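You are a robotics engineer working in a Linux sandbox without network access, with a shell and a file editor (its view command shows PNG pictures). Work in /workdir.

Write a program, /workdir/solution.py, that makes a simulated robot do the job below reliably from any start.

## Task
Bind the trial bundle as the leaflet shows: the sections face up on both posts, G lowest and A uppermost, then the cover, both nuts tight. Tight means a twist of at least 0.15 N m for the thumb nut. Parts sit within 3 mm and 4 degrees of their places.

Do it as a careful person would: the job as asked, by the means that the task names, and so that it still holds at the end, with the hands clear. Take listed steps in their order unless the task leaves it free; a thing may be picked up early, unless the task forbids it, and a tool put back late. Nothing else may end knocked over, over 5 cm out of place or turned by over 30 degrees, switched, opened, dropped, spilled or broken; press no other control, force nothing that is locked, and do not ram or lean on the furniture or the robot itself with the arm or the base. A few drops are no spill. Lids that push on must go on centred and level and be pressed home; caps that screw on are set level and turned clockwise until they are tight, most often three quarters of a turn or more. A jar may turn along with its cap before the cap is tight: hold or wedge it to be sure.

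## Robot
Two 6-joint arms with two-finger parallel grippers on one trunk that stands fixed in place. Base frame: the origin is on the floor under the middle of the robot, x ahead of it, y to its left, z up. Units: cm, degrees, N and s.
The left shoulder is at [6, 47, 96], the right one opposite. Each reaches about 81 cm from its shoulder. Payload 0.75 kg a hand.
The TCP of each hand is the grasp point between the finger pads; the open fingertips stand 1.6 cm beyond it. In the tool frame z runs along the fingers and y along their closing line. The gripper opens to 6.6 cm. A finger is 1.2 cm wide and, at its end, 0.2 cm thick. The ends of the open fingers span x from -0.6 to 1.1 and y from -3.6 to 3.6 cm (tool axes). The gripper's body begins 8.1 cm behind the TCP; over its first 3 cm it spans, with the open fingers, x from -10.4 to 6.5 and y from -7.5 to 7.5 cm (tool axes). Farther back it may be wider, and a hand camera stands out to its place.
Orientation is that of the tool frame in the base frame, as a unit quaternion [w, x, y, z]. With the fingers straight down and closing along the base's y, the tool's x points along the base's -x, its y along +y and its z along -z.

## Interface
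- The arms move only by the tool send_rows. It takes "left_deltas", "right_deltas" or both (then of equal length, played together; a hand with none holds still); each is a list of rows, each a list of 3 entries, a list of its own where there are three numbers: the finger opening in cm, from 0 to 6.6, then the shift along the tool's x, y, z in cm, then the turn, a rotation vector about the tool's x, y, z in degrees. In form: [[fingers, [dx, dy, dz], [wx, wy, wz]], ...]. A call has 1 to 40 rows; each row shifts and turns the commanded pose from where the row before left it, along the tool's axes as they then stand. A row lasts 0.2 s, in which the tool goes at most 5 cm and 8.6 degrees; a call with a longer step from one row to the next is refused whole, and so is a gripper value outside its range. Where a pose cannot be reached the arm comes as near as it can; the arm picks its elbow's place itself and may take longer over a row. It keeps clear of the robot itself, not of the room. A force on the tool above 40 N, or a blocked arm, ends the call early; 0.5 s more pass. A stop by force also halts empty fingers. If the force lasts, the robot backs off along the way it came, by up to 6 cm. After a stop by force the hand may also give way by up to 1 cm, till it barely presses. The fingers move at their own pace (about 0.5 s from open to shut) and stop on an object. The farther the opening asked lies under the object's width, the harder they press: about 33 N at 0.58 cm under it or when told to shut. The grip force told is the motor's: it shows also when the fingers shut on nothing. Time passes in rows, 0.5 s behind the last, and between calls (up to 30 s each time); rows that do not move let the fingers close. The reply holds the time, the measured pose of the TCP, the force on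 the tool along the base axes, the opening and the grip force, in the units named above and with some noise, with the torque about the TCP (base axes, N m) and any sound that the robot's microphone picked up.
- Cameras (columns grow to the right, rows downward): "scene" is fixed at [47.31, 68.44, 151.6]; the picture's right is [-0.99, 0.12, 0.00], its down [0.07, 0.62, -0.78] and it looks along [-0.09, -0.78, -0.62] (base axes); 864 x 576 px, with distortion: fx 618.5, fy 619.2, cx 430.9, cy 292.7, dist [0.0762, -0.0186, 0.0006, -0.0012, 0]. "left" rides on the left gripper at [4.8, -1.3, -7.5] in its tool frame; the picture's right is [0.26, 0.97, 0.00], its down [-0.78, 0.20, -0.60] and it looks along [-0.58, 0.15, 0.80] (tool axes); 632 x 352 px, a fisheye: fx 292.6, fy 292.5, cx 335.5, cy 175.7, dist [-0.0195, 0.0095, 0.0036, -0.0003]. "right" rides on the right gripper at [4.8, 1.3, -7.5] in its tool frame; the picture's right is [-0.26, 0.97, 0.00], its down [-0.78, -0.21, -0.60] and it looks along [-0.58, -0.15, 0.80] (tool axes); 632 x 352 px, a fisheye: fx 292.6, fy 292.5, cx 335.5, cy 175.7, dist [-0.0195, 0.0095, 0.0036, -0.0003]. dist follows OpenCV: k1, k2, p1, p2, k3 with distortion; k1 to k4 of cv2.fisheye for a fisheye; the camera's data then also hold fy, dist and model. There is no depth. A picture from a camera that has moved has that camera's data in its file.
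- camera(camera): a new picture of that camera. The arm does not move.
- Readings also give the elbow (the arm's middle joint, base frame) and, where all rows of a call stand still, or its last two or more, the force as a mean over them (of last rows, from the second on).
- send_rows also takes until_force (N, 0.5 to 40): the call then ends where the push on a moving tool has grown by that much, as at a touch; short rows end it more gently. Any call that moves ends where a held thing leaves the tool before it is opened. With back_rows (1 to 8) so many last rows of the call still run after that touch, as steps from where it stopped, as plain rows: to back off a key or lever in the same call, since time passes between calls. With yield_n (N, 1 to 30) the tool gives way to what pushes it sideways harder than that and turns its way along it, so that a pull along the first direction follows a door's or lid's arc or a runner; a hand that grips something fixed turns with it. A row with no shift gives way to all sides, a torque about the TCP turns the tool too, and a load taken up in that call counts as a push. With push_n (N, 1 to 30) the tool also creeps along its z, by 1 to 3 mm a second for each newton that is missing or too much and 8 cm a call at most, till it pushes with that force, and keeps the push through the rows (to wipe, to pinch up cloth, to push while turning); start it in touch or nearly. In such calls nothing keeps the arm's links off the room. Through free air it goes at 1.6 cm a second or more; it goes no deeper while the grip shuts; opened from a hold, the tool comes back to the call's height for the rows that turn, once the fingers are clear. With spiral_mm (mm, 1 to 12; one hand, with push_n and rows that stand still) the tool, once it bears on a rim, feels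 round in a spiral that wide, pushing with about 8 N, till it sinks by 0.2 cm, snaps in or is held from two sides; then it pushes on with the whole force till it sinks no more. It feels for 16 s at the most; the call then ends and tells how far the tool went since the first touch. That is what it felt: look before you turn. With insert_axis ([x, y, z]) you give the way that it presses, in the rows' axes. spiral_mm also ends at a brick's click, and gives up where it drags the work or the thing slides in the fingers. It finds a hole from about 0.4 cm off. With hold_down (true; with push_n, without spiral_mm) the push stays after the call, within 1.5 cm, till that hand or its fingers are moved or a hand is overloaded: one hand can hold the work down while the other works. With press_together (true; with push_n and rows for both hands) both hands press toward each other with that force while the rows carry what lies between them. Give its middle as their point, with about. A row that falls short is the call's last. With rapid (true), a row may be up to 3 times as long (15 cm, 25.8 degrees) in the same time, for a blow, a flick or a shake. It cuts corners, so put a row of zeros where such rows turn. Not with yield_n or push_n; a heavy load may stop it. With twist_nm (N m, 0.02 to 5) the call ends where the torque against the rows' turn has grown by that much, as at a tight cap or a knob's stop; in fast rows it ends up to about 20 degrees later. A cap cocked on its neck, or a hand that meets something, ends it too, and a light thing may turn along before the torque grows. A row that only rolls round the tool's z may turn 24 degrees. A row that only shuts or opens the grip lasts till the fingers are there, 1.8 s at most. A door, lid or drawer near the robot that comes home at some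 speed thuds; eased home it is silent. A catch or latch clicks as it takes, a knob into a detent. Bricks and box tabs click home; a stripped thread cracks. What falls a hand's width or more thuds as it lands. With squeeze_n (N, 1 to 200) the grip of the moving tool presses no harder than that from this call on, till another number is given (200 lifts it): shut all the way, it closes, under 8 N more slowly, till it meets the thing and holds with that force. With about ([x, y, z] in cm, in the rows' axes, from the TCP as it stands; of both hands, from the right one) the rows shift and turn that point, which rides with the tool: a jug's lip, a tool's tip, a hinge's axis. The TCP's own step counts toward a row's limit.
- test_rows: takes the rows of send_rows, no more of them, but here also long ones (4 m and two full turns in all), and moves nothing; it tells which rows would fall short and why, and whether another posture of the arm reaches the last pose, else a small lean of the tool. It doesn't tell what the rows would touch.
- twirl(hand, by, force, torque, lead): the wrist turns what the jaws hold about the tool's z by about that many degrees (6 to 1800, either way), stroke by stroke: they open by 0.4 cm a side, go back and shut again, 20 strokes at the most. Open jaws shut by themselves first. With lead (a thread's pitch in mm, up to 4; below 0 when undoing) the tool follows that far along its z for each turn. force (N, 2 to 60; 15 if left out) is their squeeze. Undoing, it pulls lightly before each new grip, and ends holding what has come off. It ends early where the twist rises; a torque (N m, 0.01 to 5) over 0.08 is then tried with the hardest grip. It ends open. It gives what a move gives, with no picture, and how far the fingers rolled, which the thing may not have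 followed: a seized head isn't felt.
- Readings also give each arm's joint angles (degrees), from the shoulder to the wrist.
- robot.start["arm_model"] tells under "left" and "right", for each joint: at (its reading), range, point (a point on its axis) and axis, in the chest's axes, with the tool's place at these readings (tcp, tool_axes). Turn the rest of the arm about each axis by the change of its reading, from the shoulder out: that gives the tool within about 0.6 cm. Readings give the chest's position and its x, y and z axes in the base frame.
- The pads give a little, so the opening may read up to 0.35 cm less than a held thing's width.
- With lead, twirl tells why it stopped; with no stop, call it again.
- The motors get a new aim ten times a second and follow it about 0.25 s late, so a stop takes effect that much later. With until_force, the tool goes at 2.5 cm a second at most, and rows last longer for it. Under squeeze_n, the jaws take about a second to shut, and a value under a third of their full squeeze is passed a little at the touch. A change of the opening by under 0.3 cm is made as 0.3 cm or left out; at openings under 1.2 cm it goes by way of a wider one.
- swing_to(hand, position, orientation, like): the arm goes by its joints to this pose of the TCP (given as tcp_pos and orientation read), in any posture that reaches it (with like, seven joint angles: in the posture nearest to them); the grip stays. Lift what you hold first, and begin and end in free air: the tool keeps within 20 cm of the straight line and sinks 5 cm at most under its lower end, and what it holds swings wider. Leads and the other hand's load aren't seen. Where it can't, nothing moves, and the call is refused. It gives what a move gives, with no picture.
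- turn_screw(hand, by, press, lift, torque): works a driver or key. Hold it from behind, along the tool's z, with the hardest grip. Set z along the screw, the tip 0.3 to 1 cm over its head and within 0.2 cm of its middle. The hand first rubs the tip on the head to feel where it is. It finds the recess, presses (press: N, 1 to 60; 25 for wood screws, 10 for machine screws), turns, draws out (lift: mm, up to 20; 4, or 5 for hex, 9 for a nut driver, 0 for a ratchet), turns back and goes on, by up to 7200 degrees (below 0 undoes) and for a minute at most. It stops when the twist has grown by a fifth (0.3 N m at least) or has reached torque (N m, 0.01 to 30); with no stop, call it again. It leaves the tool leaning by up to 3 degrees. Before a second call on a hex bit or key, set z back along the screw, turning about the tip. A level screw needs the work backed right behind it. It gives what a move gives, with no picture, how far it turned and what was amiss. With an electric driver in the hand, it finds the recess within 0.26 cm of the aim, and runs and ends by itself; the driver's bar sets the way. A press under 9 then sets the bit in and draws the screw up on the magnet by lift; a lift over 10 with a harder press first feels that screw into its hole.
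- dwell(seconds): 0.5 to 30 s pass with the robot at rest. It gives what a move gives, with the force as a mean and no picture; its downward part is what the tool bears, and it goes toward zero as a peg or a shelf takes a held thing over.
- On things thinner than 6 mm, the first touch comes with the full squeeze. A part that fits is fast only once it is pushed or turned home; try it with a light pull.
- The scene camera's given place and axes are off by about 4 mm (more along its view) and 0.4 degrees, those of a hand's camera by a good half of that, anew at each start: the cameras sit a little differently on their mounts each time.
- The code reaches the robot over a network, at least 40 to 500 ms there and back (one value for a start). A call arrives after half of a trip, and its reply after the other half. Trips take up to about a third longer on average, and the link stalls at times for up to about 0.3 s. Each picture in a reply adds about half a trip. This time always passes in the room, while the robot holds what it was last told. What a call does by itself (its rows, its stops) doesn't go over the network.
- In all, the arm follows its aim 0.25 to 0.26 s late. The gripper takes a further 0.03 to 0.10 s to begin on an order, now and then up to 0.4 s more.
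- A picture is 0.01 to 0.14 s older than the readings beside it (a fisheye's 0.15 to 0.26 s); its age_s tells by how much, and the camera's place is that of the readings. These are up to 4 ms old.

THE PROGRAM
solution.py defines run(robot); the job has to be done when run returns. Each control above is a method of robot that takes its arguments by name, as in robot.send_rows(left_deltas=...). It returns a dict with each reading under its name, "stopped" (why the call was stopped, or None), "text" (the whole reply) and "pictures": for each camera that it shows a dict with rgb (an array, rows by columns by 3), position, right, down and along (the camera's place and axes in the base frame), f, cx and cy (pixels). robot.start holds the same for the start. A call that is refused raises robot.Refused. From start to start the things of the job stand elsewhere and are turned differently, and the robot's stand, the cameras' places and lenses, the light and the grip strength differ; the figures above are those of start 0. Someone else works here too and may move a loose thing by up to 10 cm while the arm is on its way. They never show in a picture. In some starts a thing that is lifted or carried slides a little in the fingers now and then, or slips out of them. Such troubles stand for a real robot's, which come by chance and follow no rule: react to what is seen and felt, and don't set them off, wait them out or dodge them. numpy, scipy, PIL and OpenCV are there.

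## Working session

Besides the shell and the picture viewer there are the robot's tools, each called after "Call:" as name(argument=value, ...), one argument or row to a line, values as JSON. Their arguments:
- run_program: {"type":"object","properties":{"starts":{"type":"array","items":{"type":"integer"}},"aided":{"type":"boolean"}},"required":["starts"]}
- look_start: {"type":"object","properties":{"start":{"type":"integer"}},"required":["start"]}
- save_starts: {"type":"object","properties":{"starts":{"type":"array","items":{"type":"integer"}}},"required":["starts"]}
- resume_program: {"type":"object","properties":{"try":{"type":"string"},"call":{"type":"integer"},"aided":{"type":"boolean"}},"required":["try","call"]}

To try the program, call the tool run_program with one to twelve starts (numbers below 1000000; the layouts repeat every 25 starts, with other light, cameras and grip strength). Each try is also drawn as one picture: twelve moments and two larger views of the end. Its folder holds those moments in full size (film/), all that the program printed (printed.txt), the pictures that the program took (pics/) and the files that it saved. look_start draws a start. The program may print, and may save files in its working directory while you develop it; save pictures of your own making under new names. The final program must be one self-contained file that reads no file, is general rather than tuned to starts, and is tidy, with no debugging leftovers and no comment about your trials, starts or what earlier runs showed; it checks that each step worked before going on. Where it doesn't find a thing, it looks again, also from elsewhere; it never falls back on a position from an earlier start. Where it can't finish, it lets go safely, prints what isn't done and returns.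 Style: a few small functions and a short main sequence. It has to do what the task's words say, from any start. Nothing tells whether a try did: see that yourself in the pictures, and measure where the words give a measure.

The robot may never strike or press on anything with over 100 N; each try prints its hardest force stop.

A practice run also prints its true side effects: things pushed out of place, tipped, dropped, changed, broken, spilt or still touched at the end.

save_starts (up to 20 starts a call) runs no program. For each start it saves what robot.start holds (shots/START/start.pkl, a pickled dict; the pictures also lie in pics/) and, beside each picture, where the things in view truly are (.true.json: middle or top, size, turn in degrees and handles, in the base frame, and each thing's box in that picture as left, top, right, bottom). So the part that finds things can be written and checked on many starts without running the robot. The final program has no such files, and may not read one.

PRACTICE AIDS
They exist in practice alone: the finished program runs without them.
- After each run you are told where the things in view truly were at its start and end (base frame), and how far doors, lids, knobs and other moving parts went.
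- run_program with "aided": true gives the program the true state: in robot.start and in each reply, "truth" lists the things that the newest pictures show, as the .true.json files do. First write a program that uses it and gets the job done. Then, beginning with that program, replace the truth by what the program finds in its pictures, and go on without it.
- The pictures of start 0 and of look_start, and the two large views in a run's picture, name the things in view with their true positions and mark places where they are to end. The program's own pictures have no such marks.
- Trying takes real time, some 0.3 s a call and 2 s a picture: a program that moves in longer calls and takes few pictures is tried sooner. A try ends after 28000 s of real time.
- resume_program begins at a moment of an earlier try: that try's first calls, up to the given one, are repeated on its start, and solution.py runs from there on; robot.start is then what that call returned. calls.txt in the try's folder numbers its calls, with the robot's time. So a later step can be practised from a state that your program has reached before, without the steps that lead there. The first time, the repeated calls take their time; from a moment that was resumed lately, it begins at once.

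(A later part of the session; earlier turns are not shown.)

```bash
cd /workdir && cat src/00_head.py src/10_space.py src/20_things.py src/30_vision.py
```

```text
"""Bind the trial bundle: seven sections and the cover onto two posts, then both thumb nuts."""
from contextlib import suppress
from copy import copy
from itertools import combinations, permutations, product

import cv2
import numpy as np
from scipy.linalg import block_diag
from scipy.optimize import least_squares, linear_sum_assignment
from scipy.sparse.csgraph import dijkstra
from scipy.spatial import ConvexHull
from scipy.spatial.transform import Rotation
LOG = []  # dbg

# ---------------------------------------------------------------- poses (4 x 4, cm and degrees)

inv, norm = np.linalg.inv, np.linalg.norm
X, Y, Z = np.eye(3)


def pose(axes=np.eye(3), at=(0, 0, 0)):
    result = np.tile(np.eye(4), np.broadcast_shapes(np.shape(axes)[:-2], np.shape(at)[:-1]) + (1, 1))
    result[..., :3, :3], result[..., :3, 3] = axes, at
    return result


def shift(x=0., y=0., z=0.):
    return pose(at=np.stack(np.broadcast_arrays(x, y, z), -1))


def turn(x=0., y=0., z=0.):
    vector = np.stack(np.broadcast_arrays(x, y, z), -1).astype(float)
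    axes = Rotation.from_rotvec(np.nan_to_num(vector).reshape(-1, 3), degrees=True).as_matrix()
    return pose(axes.reshape(vector.shape + (3,)))


def twist(step):
    """A pose as its shift and its rotation vector."""
    return np.concatenate([step[..., :3, 3], Rotation.from_matrix(step[..., :3, :3]).as_rotvec(degrees=True)], -1)


def untwist(six):
    six = np.moveaxis(six, -1, 0)
    return shift(*six[:3]) @ turn(*six[3:])


def between(start, end, count):
    return start @ untwist(np.linspace(0, twist(inv(start) @ end), count + 1)[1:])


def place(frame, points):
    points = np.asarray(points, float)
    moved = points.reshape(-1, 3) @ frame[..., :3, :3].swapaxes(-1, -2) + frame[..., None, :3, 3]
    return moved.reshape(frame.shape[:-2] + points.shape)


def unit(vectors):
    return vectors / (norm(vectors, axis=-1, keepdims=True) + 1e-12)


def grid(*ranges):
    return np.stack(np.meshgrid(*ranges, indexing="ij"), -1).reshape(-1, len(ranges)).astype(float)


def spread(limit, step):
    return np.arange(-int(limit / step), int(limit / step) + 1) * step


class Solid:
    """The convex hull of some corners, with points along its edges."""

    def __init__(self, corners):
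        self.planes = np.unique(ConvexHull(corners).equations.round(5), axis=0)
        on = abs(corners @ self.planes[:, :3].T + self.planes[:, 3]) < .01
        self.points = np.concatenate([corners] + [
            np.linspace(corners[i], corners[j], 2 + int(norm(corners[i] - corners[j]) / 3))[1:-1]
            for i, j in combinations(range(len(corners)), 2) if (on[i] & on[j]).sum() > 1])

    def hides(self, eye, points):
        outside = self.planes[:, :3] @ eye + self.planes[:, 3] + .02
        rate = (points - eye) @ self.planes[:, :3].T + 1e-12
        cut = -outside / rate
        return np.where(rate < 0, cut, 0).max(-1).clip(0) < np.where(rate > 0, cut, 1).min(-1).clip(None, 1)


def box(xs, ys, zs):
    return Solid(grid(xs, ys, zs))


# ---------------------------------------------------------------- the things' shapes

TABLE, BOARD = 74., 80.2  # heights of the table and of the back board's face
POSTS, POST_TOP = np.array([[0., -4., 0.], [0., 4., 0.]]), 5.25
NUT_RADIUS, NUT_HEIGHT = 1.135, 1.3
STACK = [  # from below: name, paint, thickness, place of the tab
    ("section G", "grey", .4, -9), ("section F", "pink", .6, -6), ("section E", "blue", .6, -3),
    ("section D", "green", .6, 0), ("section C", "yellow", .7, 3), ("section B", "orange", .4, 6),
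    ("section A", "red", .5, 9), ("cover", "purple", .2, None)]


def edge(start, end, outward, facing=Z, beyond=(0, 0, 0), spacing=.4):
    """Marks along a line where paint ends. Each holds its point, the line's way, the way out of the paint,
    the painted face's normal and that of a face beyond which has the same paint."""
    start, end = np.array(start, float), np.array(end, float)
    count = max(1, int(norm(end - start) / spacing))
    points = start + (end - start) * (np.arange(count)[:, None] + .5) / count
    return np.array([[point, unit(end - start), outward, facing, beyond] for point in points])


def window(xs, ys):
    """Marks round a rectangle that is left out of the paint."""
    return np.concatenate([edge((x, ys[0] + .3, 0), (x, ys[1] - .3, 0), side * X) for x, side in zip(xs, (1, -1))] +
                          [edge((xs[0] + .3, y, 0), (xs[1] - .3, y, 0), side * Y) for y, side in zip(ys, (1, -1))])


def ring(centre, radius, sign, count=12):
    ways = turn(z=np.arange(count) * 360 / count)[:, :3, 0]
    return np.array([[centre + radius * way, np.cross(Z, way), sign * way, Z, 0 * Z] for way in ways])


def box_edges(*spans):
    """Marks on the long edges of a painted box, once for either face that meets there."""
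    axes, marks = np.eye(3), []
    for (i, j, k), a, b in product(permutations(range(3)), (0, 1), (0, 1)):
        start, end = np.zeros(3), np.zeros(3)
        start[[i, j, k]] = spans[i][a], spans[j][b], spans[k][0]
        end[[i, j, k]] = spans[i][a], spans[j][b], spans[k][1]
        if norm(end - start) > .5:
            marks.append(edge(start, end, (2 * a - 1) * axes[i], (2 * b - 1) * axes[j], (2 * a - 1) * axes[i]))
    return np.concatenate(marks)


class Body:
    """A rigid thing: its solids, its pose, its paint and the marks where that ends."""

    def __init__(self, solids, frame=np.eye(4), paint=None, marks=np.zeros((0, 5, 3))):
        self.solids, self.pose, self.paint, self.marks = solids, frame, paint, marks

    def marks_for(self, eye):
        """The marks that show from a point given in the body's frame."""
        sight = unit(eye - self.marks[:, 0])
        return self.marks[((sight * self.marks[:, 3]).sum(-1) > .08) & ((sight * self.marks[:, 4]).sum(-1) <= .08)]


class Plate(Body):
    """A section or a board. The origin is on its face between the holes; x runs from the tab edge to the holes."""

    def __init__(self, name, paint, thickness, tab, label=True):
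        self.name, self.thickness, self.label = name, thickness, label
        self.front, self.back, side, sheet = (-13.9, 1.5, 10.8, .2) if tab is None else (-13.6, 1.2, 10.5, .08)
        spans = (self.front, self.back), (-side, side)
        solids, marks = [box(*spans, (-thickness, 0))], [box_edges(*spans, (-sheet, 0))]
        if tab is not None:
            solids.append(box((self.front - 1.4, self.front + .1), (tab - 1.5, tab + 1.5), (-sheet - .1, .1)))
        if label:
            marks += [window((-11, -4.4) if tab is None else (-10.72, -5.71), (-7, 7))]
            marks += [ring(hole, .32, -1) for hole in POSTS]
        super().__init__(solids, paint=paint, marks=np.concatenate(marks))

    def marks_for(self, eye):
        marks = super().marks_for(eye)
        return marks[unit(eye - marks[:, 0])[:, 2] > .1]


class Round(Body):
    """Upright brass cylinders, known by their outline against whatever lies behind them."""

    def __init__(self, centres, radius, bottom, top):
        self.centres, self.radius, self.bottom, self.top = centres, radius, bottom, top
        rim = ring(0, .9 * radius, 1, 6)[:, 0]
        super().__init__([Solid(np.r_[centre + rim + bottom * Z, centre + rim + top * Z]) for centre in centres])

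    def marks_for(self, eye):
        marks = []
        for centre in self.centres:
            side = unit(np.cross(Z, eye - centre))
            for way in side, -side:
                foot = centre + self.radius * way
                marks.append(edge(foot + self.bottom * Z, foot + self.top * Z, way, spacing=.2))
            for height in self.bottom, self.top:
                rim = ring(centre + height * Z, self.radius, 1, 12 + int(20 * self.radius))
                near = ((eye - rim[:, 0]) * rim[:, 2]).sum(-1) > 0
                marks.append(rim[near != ((eye[2] > height) == (height == self.top))])
        return np.concatenate(marks)


class Nut(Round):
    """A thumb nut: a disc with a dark bore, on a short hub. The origin is in the middle of the hub's underside."""

    def __init__(self, frame):
        super().__init__(np.zeros((1, 3)), NUT_RADIUS, .43, NUT_HEIGHT - .03)
        self.pose = frame

    def marks_for(self, eye):
        bore = ring(NUT_HEIGHT * Z, .25, 1)
        return np.r_[super().marks_for(eye), bore[unit(eye - bore[:, 0])[:, 2] > .3]]


def wooden_jig():
    """The jig's platform, lip and fences. The origin is between the posts, on the back board."""
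    spans = [((-14.39, 2.36), (-11.67, 11.67), (-1.48, -.28)), ((-14.42, -14.), (-11.2, 11.2), (-.28, .05)),
             ((1.63, 2.35), (-11.68, 11.68), (-.28, .7)), ((-6.13, 1.63), (10.93, 11.68), (-.28, .7)),
             ((-6.13, 1.63), (-11.68, -10.93), (-.28, .7))]
    return Body([box(*span) for span in spans], paint="wood", marks=np.concatenate([box_edges(*s) for s in spans]))


# ---------------------------------------------------------------- pictures

PAINTS = {  # each in shade and in light, against the table's grey
    "white": [(1., 1., 1.), (1.3, 1.3, 1.3)], "grey": [(.58, .58, .57), (.75, .75, .74)],
    "black": [(.15, .15, .15), (.33, .33, .33)], "wood": [(.5, .37, .22), (.95, .77, .48), (1.2, 1.06, .84)],
    "purple": [(.27, .14, .28), (.55, .32, .58), (.72, .5, .78)], "red": [(.74, .26, .24), (1., .45, .42)],
    "orange": [(.95, .58, .23), (1.25, .88, .48)], "yellow": [(.85, .7, .26), (1.2, 1.1, .5)],
    "green": [(.42, .7, .4), (.65, .97, .68)], "blue": [(.28, .43, .64), (.5, .72, 1.)],
    "pink": [(1.05, .76, .88), (1.25, 1.03, 1.18)]}


def tint(rgb):
    """Colours as two chroma values and a lightness that counts for little."""
    light = rgb.mean(-1) + .06
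    return np.stack([(rgb[..., 0] - rgb[..., 1]) / light,
                     .6 * (rgb[..., 0] + rgb[..., 1] - 2 * rgb[..., 2]) / light, .3 * np.log(light)], -1)


def sample(image, pixels):
    flat = np.nan_to_num(pixels).reshape(-1, pixels.shape[-2], 2).clip(-9, 9999).astype(np.float32)
    parts = [cv2.remap(image, flat[i:i + 30000], None, cv2.INTER_LINEAR, borderMode=cv2.BORDER_REPLICATE)
             for i in range(0, len(flat), 30000)]
    return np.concatenate(parts).reshape(pixels.shape[:-1] + image.shape[2:])


class View:
    """A picture, its lens, and the pose of its camera."""

    def __init__(self, picture, fingers=()):
        axes = np.array([picture["right"], picture["down"], picture["along"]]).T
        self.pose = pose(Rotation.from_matrix(axes).as_matrix(), picture["position"])
        self.lens, self.fingers = picture, fingers
        rgb = picture["rgb"].astype(np.float32) + 1
        red, green, blue = rgb[::4, ::4].reshape(-1, 3).T
        plain = (abs((red + blue) / green - 2) < .16) & (abs(blue / red - .88) < .2) & (green > 90)
        self.rgb = rgb / np.median(np.c_[red, green, blue][plain], axis=0) if plain.sum() > 50 else rgb / 170
        self.tint = tint(cv2.GaussianBlur(self.rgb, (0, 0), .7))
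        self.paints, self.shares = dict(PAINTS), {}

    def project(self, points):
        x, y, z = np.moveaxis(place(inv(self.pose), points), -1, 0)
        k = self.lens["dist"]
        if self.lens["model"] == "fisheye":
            radius = np.hypot(x, y) + 1e-9
            angle = np.arctan2(radius, z).clip(None, 1.5)
            scale = angle * np.polyval([*k[3::-1], 1], angle ** 2) / radius
            u, v = x * scale, y * scale
        else:
            x, y = (x / z.clip(1e-3)).clip(-1.5, 1.5), (y / z.clip(1e-3)).clip(-1.5, 1.5)
            r2 = x * x + y * y
            scale = np.polyval([k[4], k[1], k[0], 1], r2)
            u = x * scale + 2 * k[2] * x * y + k[3] * (r2 + 2 * x * x)
            v = y * scale + 2 * k[3] * x * y + k[2] * (r2 + 2 * y * y)
        return np.stack([self.lens["f"] * u + self.lens["cx"], self.lens["fy"] * v + self.lens["cy"]], -1)

    def holds(self, pixels):
        size = np.array(self.rgb.shape[1::-1])
        inside = ((pixels > 4) & (pixels < size - 5)).all(-1)
        if self.lens["model"] == "fisheye":
            inside &= norm(pixels - [self.lens["cx"], self.lens["cy"]], axis=-1) < 1.05 * self.lens["f"]
        return inside

    def clear(self, points, bodies):
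        """Which points these bodies don't hide."""
        clear = np.ones(len(points), bool)
        for body in bodies:
            back = inv(body.pose)
            eye, local = place(back, self.pose[:3, 3]), place(back, points)
            for solid in body.solids:
                clear[clear] = ~solid.hides(eye, local[clear])
        return clear

    def sees(self, points, bodies):
        return self.holds(self.project(points)) & self.clear(points, [*bodies, Body(self.fingers, self.pose)])

    def adapt(self, plate, bodies):
        """Add a plate's paint and its label's white, as the light falls on them here, to the known shades."""
        face = grid(np.arange(-13, 1), spread(9, 1.5), [.05])
        on_label = (abs(face[:, 0] + 8.2) < 2.5) & (abs(face[:, 1]) < 7) & plate.label
        for paint, part in (plate.paint, ~on_label), ("white", on_label):
            points = place(plate.pose, face[part])
            points = points[self.sees(points, [plate, *bodies])]
            if len(points) > 12:
                shade = np.median(sample(self.rgb, self.project(points)), axis=0)
                self.paints[paint], self.shares = [*self.paints[paint], shade], {}

    def marks(self, body, bodies):
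        """The body's marks in sight: their points, their pixels and the way out of the paint in the picture."""
        marks = body.marks_for(place(inv(body.pose), self.pose[:3, 3]))
        marks = marks[self.sees(place(body.pose, marks[:, 0]), bodies)]
        pixels, along, outward = (self.project(place(body.pose, marks[:, 0] + step))
                                  for step in (0, .05 * marks[:, 1], .05 * marks[:, 2]))
        normal = unit(along - pixels)[:, ::-1] * [1, -1]
        return place(body.pose, marks[:, 0]), pixels, normal * np.sign(((outward - pixels) * normal).sum(-1))[:, None]

    def share(self, paint):
        """For each pixel, how likely it is to show that paint."""
        if not self.shares:
            odds = {name: sum((.003 + cv2.transform(np.square(self.tint - shade), np.ones((1, 3)))) ** -2
                              for shade in tint(np.float32(shades))) for name, shades in self.paints.items()}
            total = sum(odds.values())
            self.shares = {name: (value / total).astype(np.float32) for name, value in odds.items()}
        return self.shares[paint]


def crossings(view, body, bodies, reach):
    """Where the picture shows the body's paint end, near each mark: points, normals, misses in pixels, weights."""
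    points, pixels, normal = view.marks(body, bodies)
    if not len(points):
        return points, normal, np.zeros(0), np.zeros(0)
    steps = np.arange(-reach - 2, reach + 2.1, .5)
    line = pixels[:, None] + normal[:, None] * steps[:, None]
    rgb = np.mean([sample(view.rgb, line + side * normal[:, None, ::-1] * [1, -1]) for side in (-1, 0, 1)], axis=0)
    if body.paint:
        share = sample(view.share(body.paint), line)
    else:
        share = ((norm(tint(rgb) - tint(rgb[:, -2:-1]), axis=-1) - .08) / .3).clip(0, 1)
    slope = norm(rgb[:, 2:] - rgb[:, :-2], axis=-1)
    peak = (slope[:, 3:-3] >= slope[:, 2:-4]) & (slope[:, 3:-3] >= slope[:, 4:-2])
    score = peak * (slope[:, 3:-3] / .06).clip(0, 1) * (share[:, :-8] - share[:, 8:]).clip(0)
    best = (score / (1 + (steps[4:-4] / reach) ** 2)).argmax(1)
    rows = np.arange(len(best))
    window = slope[rows[:, None], best[:, None] + np.arange(1, 6)]
    window = (window - .5 * window[:, 2:3]).clip(0) + 1e-9
    miss = steps[best + 4] + window @ np.linspace(-1, 1, 5) / window.sum(1)
    return points, normal, miss, (score[rows, best] / .4).clip(0, 1) * (score[rows, best] > .1)


def leverage(view, points, normal, frame):
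    """Pixels along the normals that the points go for each cm and degree that they move with the frame."""
    pixels = view.project(points)
    push = np.stack([((view.project(points + .01 * axis) - pixels) * normal).sum(-1) / .01
                     for axis in frame[:3, :3].T], -1)
    return np.c_[push, np.radians(np.cross(place(inv(frame), points), push))]


def within(shifts, turns, pivot=(0, 0, 0)):
    """How firmly a pose is believed that may be off by so many cm and degrees, at and about a point of its own."""
    rows = np.eye(6)
    rows[:3, 3:] = np.radians(np.cross(pivot, np.eye(3)))
    rows /= np.r_[np.ones(3) * shifts, np.ones(3) * turns][:, None]
    return rows.T @ rows


def fit(view, shown, free, others=(), reaches=(10, 10, 8, 6, 4, 3, 2, 2)):
    """Move what is free (bodies or the view, each with how firmly its pose is believed) till the shown bodies'
    marks lie on the picture's edges. Gives, for each shown body, how many marks met an edge and how many it shows."""
    expected, trust = [thing.pose for thing in free], block_diag(*free.values())
    for reach in reaches:
        matrix, met = trust.copy(), []
        vector = trust @ np.concatenate([twist(inv(thing.pose) @ first) for thing, first in zip(free, expected)])
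        for body in shown:
            points, normal, miss, weight = crossings(view, body, [*shown, *others], reach)
            met.append([np.sum((weight > 0) & (abs(miss) < 1.2)), len(miss)])
            weight = .3 * weight / (1 + (4 * miss / reach) ** 2) * (2 / reach) ** 2
            rows = np.hstack([leverage(view, points, normal, thing.pose) * ((thing is body) - (thing is view))
                              for thing in free])
            matrix += rows.T @ (rows * weight[:, None])
            vector += rows.T @ (miss * weight)
        covariance = inv(matrix)
        for i, (thing, step) in enumerate(zip(free, (covariance @ vector).reshape(-1, 6))):
            thing.pose, thing.scatter = thing.pose @ untwist(step), covariance[6 * i:6 * i + 6, 6 * i:6 * i + 6]
    return np.array(met)


def matched(met, least, share=.5):
    found, shown = met.reshape(-1, 2).sum(0)
    return found >= max(least, share * shown)


def contrast(view, body, frames, others, width, count=50):
    """For the body at each of these poses near its own: how well its paint ends where its marks are."""
    marks = body.marks_for(place(inv(body.pose), view.pose[:3, 3]))
    marks = marks[view.clear(place(body.pose, marks[:, 0]), others)]
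    marks = marks[::len(marks) // count + 1]
    if not len(marks):
        return np.zeros(len(frames))
    inner, outer = (view.project(place(frames, marks[:, 0] + side * marks[:, 2])) for side in (-width, width))
    share = view.share(body.paint)
    return ((sample(share, inner) - sample(share, outer)) * view.holds(outer)).mean(-1)


def about(frame, *ranges):
    """Motions in the room: each combination of these shifts (x, y, z) and turns (x, y, z) in the frame's axes."""
    return frame @ untwist(grid(*ranges)) @ inv(frame)


def search(view, bodies, motions, others=(), width=.5):
    """The motion after which the bodies match the picture best, and how well they then do."""
    score = np.mean([contrast(view, body, motions @ body.pose, [*bodies, *others], width)
                     for body in bodies if body.paint], axis=0)
    return motions[score.argmax()], score.max()
```

```bash
cd /workdir && cat src/40_arm.py src/50_room.py
```

```text
# ---------------------------------------------------------------- the arms

UPPER_ARM, FOREARM, HAND = (5.955, 30.), 30., 20.
LOWEST, HIGHEST = np.array([-120, -70, 16, -171, 12, -171]), np.array([120, 69.5, 165, 171, 116, 171])
# How far friction and sag leave each joint from its aim, going down and going up.
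LAG = np.array([[.17, 2.3, .8, .17, .2, .2], [-.2, .12, -.25, -.15, -.3, -.15]])
# The doubt about each joint's zero, about the shoulder's pose and about the camera's mount.
ARM_DOUBT = np.array([2.5, 1.5, 1.5, 4, 2, 3, .6, .6, .15, .1, .1, .4, .2, .2, .2, .25, .25, .25])
EMPTY = .07  # fingers that have shut on nothing are nearer than this
FINGER = np.concatenate([grid((-.6, .9), (0, .3), [1.6]), grid((-1.2, 1.75), (0, 2.9), [-2.6]),
                         grid((-1.8, 2.1), (0, 3.6), [-4.2]), grid((-2, 2.3), (0, 3.6), [-8.1])])
LINKS = [[box((-2.5, 8), (-3.5, 3.5), (8, 33))], [box((0, 32), (-3.2, 3.2), (-3, 3))],
         [box((-2.2, 2.3), (-7.5, 7.5), (-10.6, -8.1)), box((-3.3, 3.3), (-3.5, 3.5), (-21, -10)),
          box((-10.6, -3), (-2.6, 2.6), (-15, -9.2)),
          Solid(np.r_[grid((2.6, 5.4), (-2.4, 2.4), [-6.9]), grid((2.6, 6.5), (-2.4, 2.4), (-9.2, -10.6))])]]


class Unfinished(Exception):
    """A step that can't be done."""


class Dropped(Unfinished):
    """What a hand carried has left it."""


def links(base, side, joints):
    """The poses of the upper arm, the forearm and the tool."""
    waist, shoulder, elbow, roll, bend, spin = np.moveaxis(joints, -1, 0)
    upper = base @ turn(z=side * waist) @ turn(y=shoulder)
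    fore = upper @ shift(UPPER_ARM[0], 0, UPPER_ARM[1]) @ turn(y=elbow - 90) @ turn(x=side * roll)
    return upper, fore, fore @ shift(FOREARM) @ turn(y=bend + 90) @ turn(z=side * spin) @ shift(z=HAND)


def joints_for(base, side, tools):
    """The joints that give these tool poses; out of reach the elbow comes out straight."""
    tools = inv(base) @ tools
    x, y, z = np.moveaxis(tools[..., :3, 3] - HAND * tools[..., :3, 2], -1, 0)
    upper, crook = np.hypot(*UPPER_ARM), np.arctan2(*UPPER_ARM)
    reach = norm([x, y, z], axis=0)
    at_shoulder = np.arccos(np.clip((upper ** 2 + reach ** 2 - FOREARM ** 2) / (2 * upper * reach), -1, 1))
    at_elbow = np.arccos(np.clip((reach ** 2 - upper ** 2 - FOREARM ** 2) / (2 * upper * FOREARM), -1, 1))
    waist, shoulder, elbow = np.degrees([np.arctan2(y, x), np.arctan2(np.hypot(x, y), z) - at_shoulder - crook,
                                         at_elbow + crook])
    rest = inv(turn(z=waist) @ turn(y=shoulder + elbow - 90)) @ tools @ turn(y=-90)
    roll, bend, spin = np.degrees([np.arctan2(rest[..., 1, 0], -rest[..., 2, 0]), np.arccos(rest[..., 0, 0].clip(-1, 1)),
                                   np.arctan2(rest[..., 0, 1], rest[..., 0, 2])])
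    return np.stack([side * waist, shoulder, elbow, side * roll, bend, side * spin], -1)


class Arm:
    """One arm. Its joints and its tool pose are the true ones, as far as its camera has shown the readings' errors."""

    def __init__(self, robot, hand):
        self.robot, self.hand, self.side = robot, hand, 1 if hand == "right" else -1
        model, chest = robot.start["arm_model"][hand], np.round(robot.start["chest position"], 1)
        self.shoulder = shift(*(chest + model["point"][1]))
        self.errors, self.sightings, self.sag = np.zeros(18), [], np.zeros(6)
        self.held, self.in_hand, self.opening, self.adrift = None, np.eye(4), 6.6, True
        self.take_in(robot.start)
        self.aim, self.mount = self.told, inv(self.told) @ View(robot.start["pictures"][hand]).pose

    def take_in(self, reply):
        w, *xyz = reply[self.hand + "_orientation"]
        self.told = pose(Rotation.from_quat([*xyz, w]).as_matrix(), reply[self.hand + "_tcp_pos"])
        self.width, self.reply = reply[self.hand + "_gripper_width"], reply
        if self.held:
            self.held.pose = self.tool @ self.in_hand

    @property
    def joints(self):
        return joints_for(self.shoulder, self.side, self.told) + self.errors[:6]

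    @property
    def tool(self):
        return self.links(self.joints)[2]

    def links(self, joints):
        return links(self.shoulder @ untwist(self.errors[6:12]), self.side, joints)

    def solve(self, tools):
        return joints_for(self.shoulder @ untwist(self.errors[6:12]), self.side, tools)

    def strain(self, joints):
        """A cost that grows toward the joints' limits and is infinite beyond them."""
        room = np.minimum(joints - self.errors[:6] - LOWEST, HIGHEST - joints + self.errors[:6])
        return np.where(room > 0, np.exp(-room.clip(0) / 8), np.inf).sum(-1)

    def camera(self, read, errors):
        tool = links(self.shoulder @ untwist(errors[6:12]), self.side, read + errors[:6])[2]
        return tool @ self.mount @ untwist(errors[12:])

    def fingers(self, width):
        return [FINGER * [1, sign, 1] + sign * width / 2 * Y for sign in (-1, 1)]

    def bodies(self):
        upper, fore, tool = self.links(self.joints)
        return [Body(LINKS[0], upper), Body(LINKS[1], fore),
                Body(LINKS[2] + [Solid(finger) for finger in self.fingers(self.width)], tool)]

    def view(self, reply):
        return View(reply["pictures"][self.hand], [Solid(place(inv(self.mount), f)) for f in self.fingers(self.width)])

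    def look(self):
        """A new picture from the hand's camera, at the pose where that is believed to be."""
        self.take_in(self.robot.dwell(seconds=.5))
        view = self.view(self.robot.camera(camera=self.hand))
        view.read = joints_for(self.shoulder, self.side, view.pose @ inv(self.mount))
        view.pose = self.camera(view.read, self.errors)
        return view

    def calibrate(self, view):
        """Fit the readings' errors to all pictures whose true pose was found."""
        scatter = view.scatter + np.diag(np.repeat([.06, .12], 3) ** 2)
        self.sightings.append((view.read, inv(view.pose), inv(np.linalg.cholesky(scatter))))
        read, back, weight = map(np.array, zip(*self.sightings))

        def misses(errors):
            miss = weight @ twist(back @ self.camera(read, errors))[..., None]
            return np.r_[miss.ravel(), errors / ARM_DOUBT]

        self.errors = least_squares(misses, self.errors, loss="soft_l1", f_scale=2, max_nfev=12).x

    def aim_for(self, joints, way=0):
        """The pose to command for these joints, when each comes down (-1), comes up (1) or rests (0)."""
        lag = self.sag + (LAG[0] * (1 - way) + LAG[1] * (1 + way)) / 2
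        return links(self.shoulder, self.side, joints - self.errors[:6] - lag)[2]

    def resume(self):
        """Make the commanded pose known, at the start and after a call that didn't end where its rows did."""
        aim = self.aim_for(self.joints)
        x, y, z, w = Rotation.from_matrix(aim[:3, :3]).as_quat().tolist()
        with suppress(self.robot.Refused):
            self.take_in(self.robot.swing_to(hand=self.hand, position=aim[:3, 3].tolist(), orientation=[w, x, y, z]))
            self.aim, self.adrift = aim, False

    def send(self, aims, **options):
        poses = [self.aim]
        for aim in aims:
            step = twist(inv(poses[-1]) @ aim)
            poses.extend(between(poses[-1], aim, 1 + int(max(norm(step[:3]) / 4.9, norm(step[3:]) / 8.5))))
        steps, self.aim = twist(inv(poses[:-1]) @ poses[1:]), poses[-1]
        for first in range(0, len(steps), 40):
            rows = [[float(self.opening), step[:3].tolist(), step[3:].tolist()] for step in steps[first:first + 40]]
            self.take_in(self.robot.send_rows(**{self.hand + "_deltas": rows}, **options))
            self.halt = self.reply["stopped"] or "out of reach" * ("out of reach" in self.reply["text"])
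            if self.halt or "push_n" in options:
                self.aim, self.adrift = self.told, True
            if self.held and self.width < EMPTY:
                self.held = None
                raise Dropped(f"the {self.hand} hand has lost its load")
            if self.halt:
                break
        return not self.halt

    def rub_down(self, force):
        """Push straight down, and feel round in a spiral till the tool sinks."""
        self.send([self.aim] * 2, push_n=force, spiral_mm=4, insert_axis=(-self.told[2, :3]).tolist())

    def grip(self, opening, squeeze=200):
        if opening != self.opening:
            self.opening = opening
            self.send([self.aim_for(self.joints)] * 2, squeeze_n=squeeze)

    def follow(self, path, pace=1., way=None, **options):
        """Drive the joints through a path, each aimed past its goal by its lag; tell whether nothing stopped them."""
        path = np.vstack([self.joints, path])
        fine = np.vstack([path[:1]] + [np.linspace(a, b, 2 + int(abs(b - a).max() / 2))[1:] for a, b in zip(path, path[1:])])
        tools = self.links(fine)[2]
        steps = twist(inv(tools[:-1]) @ tools[1:])
        clock = np.r_[0, np.maximum(norm(steps[:, :3], axis=1) / 3.5, norm(steps[:, 3:], axis=1) / 6.5).cumsum() / pace]
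        ticks = np.linspace(0, clock[-1], 2 + int(clock[-1]))
        marks = np.array([np.interp(ticks, clock, column) for column in fine.T]).T
        trend, aims = np.zeros(6), []
        for before, mark in zip(marks, marks[1:]):
            trend = (.8 * trend + (mark - before) / .1).clip(-1, 1)
            aims.append(self.aim_for(mark, trend if way is None else way))
        return self.send(aims, **options)

    def glide(self, tool, pace=.5):
        """Move the tool straight to a pose; go on when it's only stopped by parting from what it has let go."""
        step = twist(inv(self.tool) @ tool)
        self.follow(self.solve(between(self.tool, tool, 1 + int(norm(step[:3]) + norm(step[3:]) / 3))), pace)
        if "left the tool" in self.halt:
            self.glide(tool, pace)

    def settle(self, tool, tolerance, onward=-Z, point=(0, 0, 0)):
        """Bring a point of the tool exactly to its place. At each try all joints come from 2 cm behind, the way
        that they turn when the tool goes on, so that their lags repeat and can be learnt. Give the last miss."""
        goal = self.solve(tool)
        run_up = 2 * (self.solve(shift(*onward) @ tool) - goal)
        way = np.copysign(1, run_up)
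        for _ in range(4):
            self.follow([goal - way * np.maximum(abs(run_up), [.5, 1, 1.2, .8, .8, .8])], .5, -way)
            self.follow([goal], .13, way)
            miss = place(self.tool, point) - place(tool, point)
            print("settle", miss)
            if self.halt:
                break
            self.sag = (self.sag + .8 * (self.joints - goal)).clip(-1, 1)
            if norm(miss - .5 * (miss @ onward) * onward) < tolerance:
                break
        return norm(miss)


# ---------------------------------------------------------------- the room and the ways through it

PARKED = np.array([0, -35, 95, 0, 100, 0.])
UPRIGHT = pose(np.array([-Z, -X, Y]).T)  # a plate standing on its hole edge and facing along y


class Sorter(Body):
    """Four slots in a row along y, which is also the way that the plates face."""

    def __init__(self, frame, plates):
        super().__init__([box((-8, 8), (-10, 10), (0, 5))], frame)
        self.plates, self.aside = list(plates), np.zeros(3)
        for plate, y in zip(plates, (np.arange(4) - 1.5) * 5.5):
            plate.pose = frame @ shift(0, y + plate.thickness / 2, 1.4 + plate.back) @ UPRIGHT

    def move(self, motion):
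        for body in self, *self.plates:
            body.pose = motion @ body.pose

    def hull(self):
        if not self.plates:
            return self
        points = np.concatenate([place(inv(self.pose) @ plate.pose, solid.points) for plate in self.plates for solid in plate.solids])
        return Body(self.solids + [box(*np.c_[points.min(0) - .3, points.max(0) + .3])], self.pose)


class Room:
    """What is known of the things, and the two arms among them."""

    def __init__(self, robot):
        self.robot, self.left, self.right = robot, Arm(robot, "left"), Arm(robot, "right")
        self.jig, self.posts = wooden_jig(), Round(POSTS, .25, 0, POST_TOP - .17)
        self.plates, self.stack = [Plate(*entry) for entry in STACK], [Plate("back board", "purple", .2, None, False)]
        self.sorters, self.bound = [], []
        self.table = Body([box((10, 120), (-120, 120), (0, TABLE))])
        self.stand = Body([box((-40, 18), (-90, 90), (78, 83.3))])
        self.unseen = [Body([box((20, 120), (-120, 120), (0, 92))])]

    def put_jig(self, frame):
        self.jig.pose = self.posts.pose = self.stack[0].pose = frame

    @property
    def height(self):
        return sum(plate.thickness for plate in self.stack[1:])

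    def other(self, arm):
        return self.left if arm is self.right else self.right

    def furniture(self):
        """The table, the robot's stand, and the leaflet somewhere behind the jig."""
        leaflet = Solid(np.r_[grid((4.5, 36), (-32, 32), [-6]), grid((17, 36), (-32, 32), [21])])
        return [self.table, self.stand, Body([leaflet], self.jig.pose)]

    def bundle(self):
        """The jig on its runners, with all that lies on it."""
        pile = np.r_[grid((-13.9, 1.6), (-10.9, 10.9), (-1, self.height)), grid([-15.1], (-10.5, -7.5), [0]),
                     grid([-15.1], (7.5, 10.5), [max(0, self.height - .2)])]
        return Body([box((-12, 1), (-9.7, 9.7), (-6.2, -1.5)), box((-14.4, 2.4), (-11.7, 11.7), (-1.5, .7)), Solid(pile),
                     *(box((-.3, .3), (y - .3, y + .3), (0, POST_TOP)) for y in POSTS[:, 1])], self.jig.pose)

    def obstacles(self, arm):
        other, sorters = self.other(arm), [sorter.hull() for sorter in self.sorters]
        return [*self.furniture(), *other.bodies(), *filter(None, [other.held]), self.bundle(), *sorters, *self.bound, *self.unseen]

    def screens(self, arm=None):
        """All that may hide something from that arm's camera."""
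        bodies = [self.jig, *self.stack[-1:], *self.sorters, *(plate for sorter in self.sorters for plate in sorter.plates)]
        for each in self.left, self.right:
            bodies += [*filter(None, [each.held]), *(each.bodies() if each is not arm else [])]
        return bodies


def gaps(arm, joints, obstacles, width=None):
    """For each posture, how far the arm and its load stay from each obstacle."""
    hand = [solid.points for solid in LINKS[2] + [Solid(finger) for finger in arm.fingers(width or arm.width)]]
    load = [place(arm.in_hand, solid.points) for solid in arm.held.solids] if arm.held else []
    parts = LINKS[0][0].points, LINKS[1][0].points, np.concatenate(hand + load)
    points = np.concatenate([place(*pair) for pair in zip(arm.links(np.reshape(joints, (-1, 6))), parts)], axis=1)
    return distances(points, obstacles)


def distances(points, obstacles):
    """From each set of points to each obstacle."""
    flat = np.r_[points.reshape(-1, 3).T, np.ones((1, points[..., 0].size))].astype(np.float32)
    return np.stack([np.min([(np.float32(solid.planes @ inv(body.pose)) @ flat).max(0).reshape(points.shape[:-1]).min(-1)
                             for solid in body.solids], axis=0) for body in obstacles], -1)


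def route(arm, goal, obstacles, margin):
    """A short path of joints to the goal, searched among random postures. Only near its ends may the margin shrink."""
    ends, random = np.array([arm.joints, goal]), np.random.default_rng(int(9 * margin))
    at_ends = gaps(arm, ends, obstacles)

    def clear(joints):
        away = abs(joints[:, None] - ends).max(-1)[..., None]
        return (gaps(arm, joints, obstacles) > np.minimum(margin, (at_ends - .3 + margin / 40 * away).min(1))).all(-1)

    def passable(a, b):
        return clear(np.linspace(a, b, 3 + int(abs(b - a).max() / 2.5))).all()

    if passable(*ends):
        return ends[1:]
    nearby = shift(*(random.normal([-3, 0, 8], 6, (120, 1, 3)).T)).reshape(-1, 1, 4, 4) @ arm.links(ends)[2]
    anywhere = ends[0] + random.random((250, 1)) * (goal - ends[0]) + random.normal([0, -12, -5, 0, 0, 0], 20, (250, 6))
    nodes = np.r_[arm.solve(nearby).reshape(-1, 6), anywhere]
    nodes = nodes[np.isfinite(arm.strain(nodes))]
    nodes = np.r_[ends, nodes[clear(nodes)]]
    lengths, checked = 4 + norm((nodes[:, None] - nodes) * [1, 1, 1, .4, .5, .3], axis=-1) ** 1.1, set()
    for _ in range(600):
        before, path = dijkstra(lengths, indices=1, return_predecessors=True)[1], [0]
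        while before[path[-1]] >= 0:
            path.append(before[path[-1]])
        if path[-1] != 1:
            break
        for pair in zip(path, path[1:]):
            if pair not in checked and not passable(*nodes[list(pair)]):
                lengths[pair] = lengths[pair[::-1]] = 0
                break
            checked.add(pair)
        else:
            return nodes[path[1:]]
    if margin > 1:
        return route(arm, goal, obstacles, margin / 2)
    raise Unfinished(f"the {arm.hand} arm finds no free way")


def travel(room, arm, goal):
    if arm.adrift:
        arm.resume()
    if not arm.follow(route(arm, goal, room.obstacles(arm), 3), .7 if arm.held else 1.):
        raise Unfinished(f"the {arm.hand} arm was stopped on its way: {arm.halt}")


def park(room, arm):
    if abs(arm.joints - PARKED).max() > 10:
        travel(room, arm, PARKED)


def viewpoint(room, arm, bodies, nearest, shun=(), obstacles=(), margin=4., screens=(), way=-Z, cone=90):
    """The posture from which the arm's camera tells most about these bodies, away from those to be shunned.
    It looks the given way, give or take so many degrees."""
    random, count = np.random.default_rng(len(shun)), 30000
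    centre = np.mean([place(body.pose, solid.points).mean(0) for body in bodies for solid in body.solids[:2]], axis=0)
    along = unit(random.normal(way, cone / 75, (count, 3)))
    right = unit(np.cross(along, random.normal(size=(count, 3))))
    ranges = np.linspace(nearest, nearest + 24, count)[:, None]
    cameras = pose(np.stack([right, np.cross(along, right), along], -1), centre - along * ranges)
    cameras = cameras @ turn(x=random.uniform(-16, -4, count))
    joints = arm.solve(cameras @ inv(arm.mount))
    keep, blocking = [], [*room.obstacles(arm), *obstacles]
    for part in np.array_split(np.flatnonzero((arm.strain(joints) < 1.1) & (along @ way > np.cos(np.radians(cone)))), 12):
        if len(part) and len(keep) < 150:
            keep.extend(part[gaps(arm, joints[part], blocking).min(-1) > margin][:50])
    if not keep:
        raise Unfinished(f"the {arm.hand} camera can't be brought into view")
    view, screens, worth = arm.view(room.robot.start), [*bodies, *screens], []
    for view.pose, posture in zip(cameras[keep], joints[keep]):
        rows = [leverage(view, *view.marks(body, screens)[::2], body.pose) for body in bodies]
        told = np.mean([np.linalg.slogdet(part.T @ part + np.eye(6))[1] for part in rows])
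        near = sum(np.exp(-norm(posture - other) / 40) for other in shun)
        worth.append(told - 12 * near - 2 * arm.strain(posture) - norm(posture - arm.joints) / 100)
    return joints[keep[np.argmax(worth)]]
```

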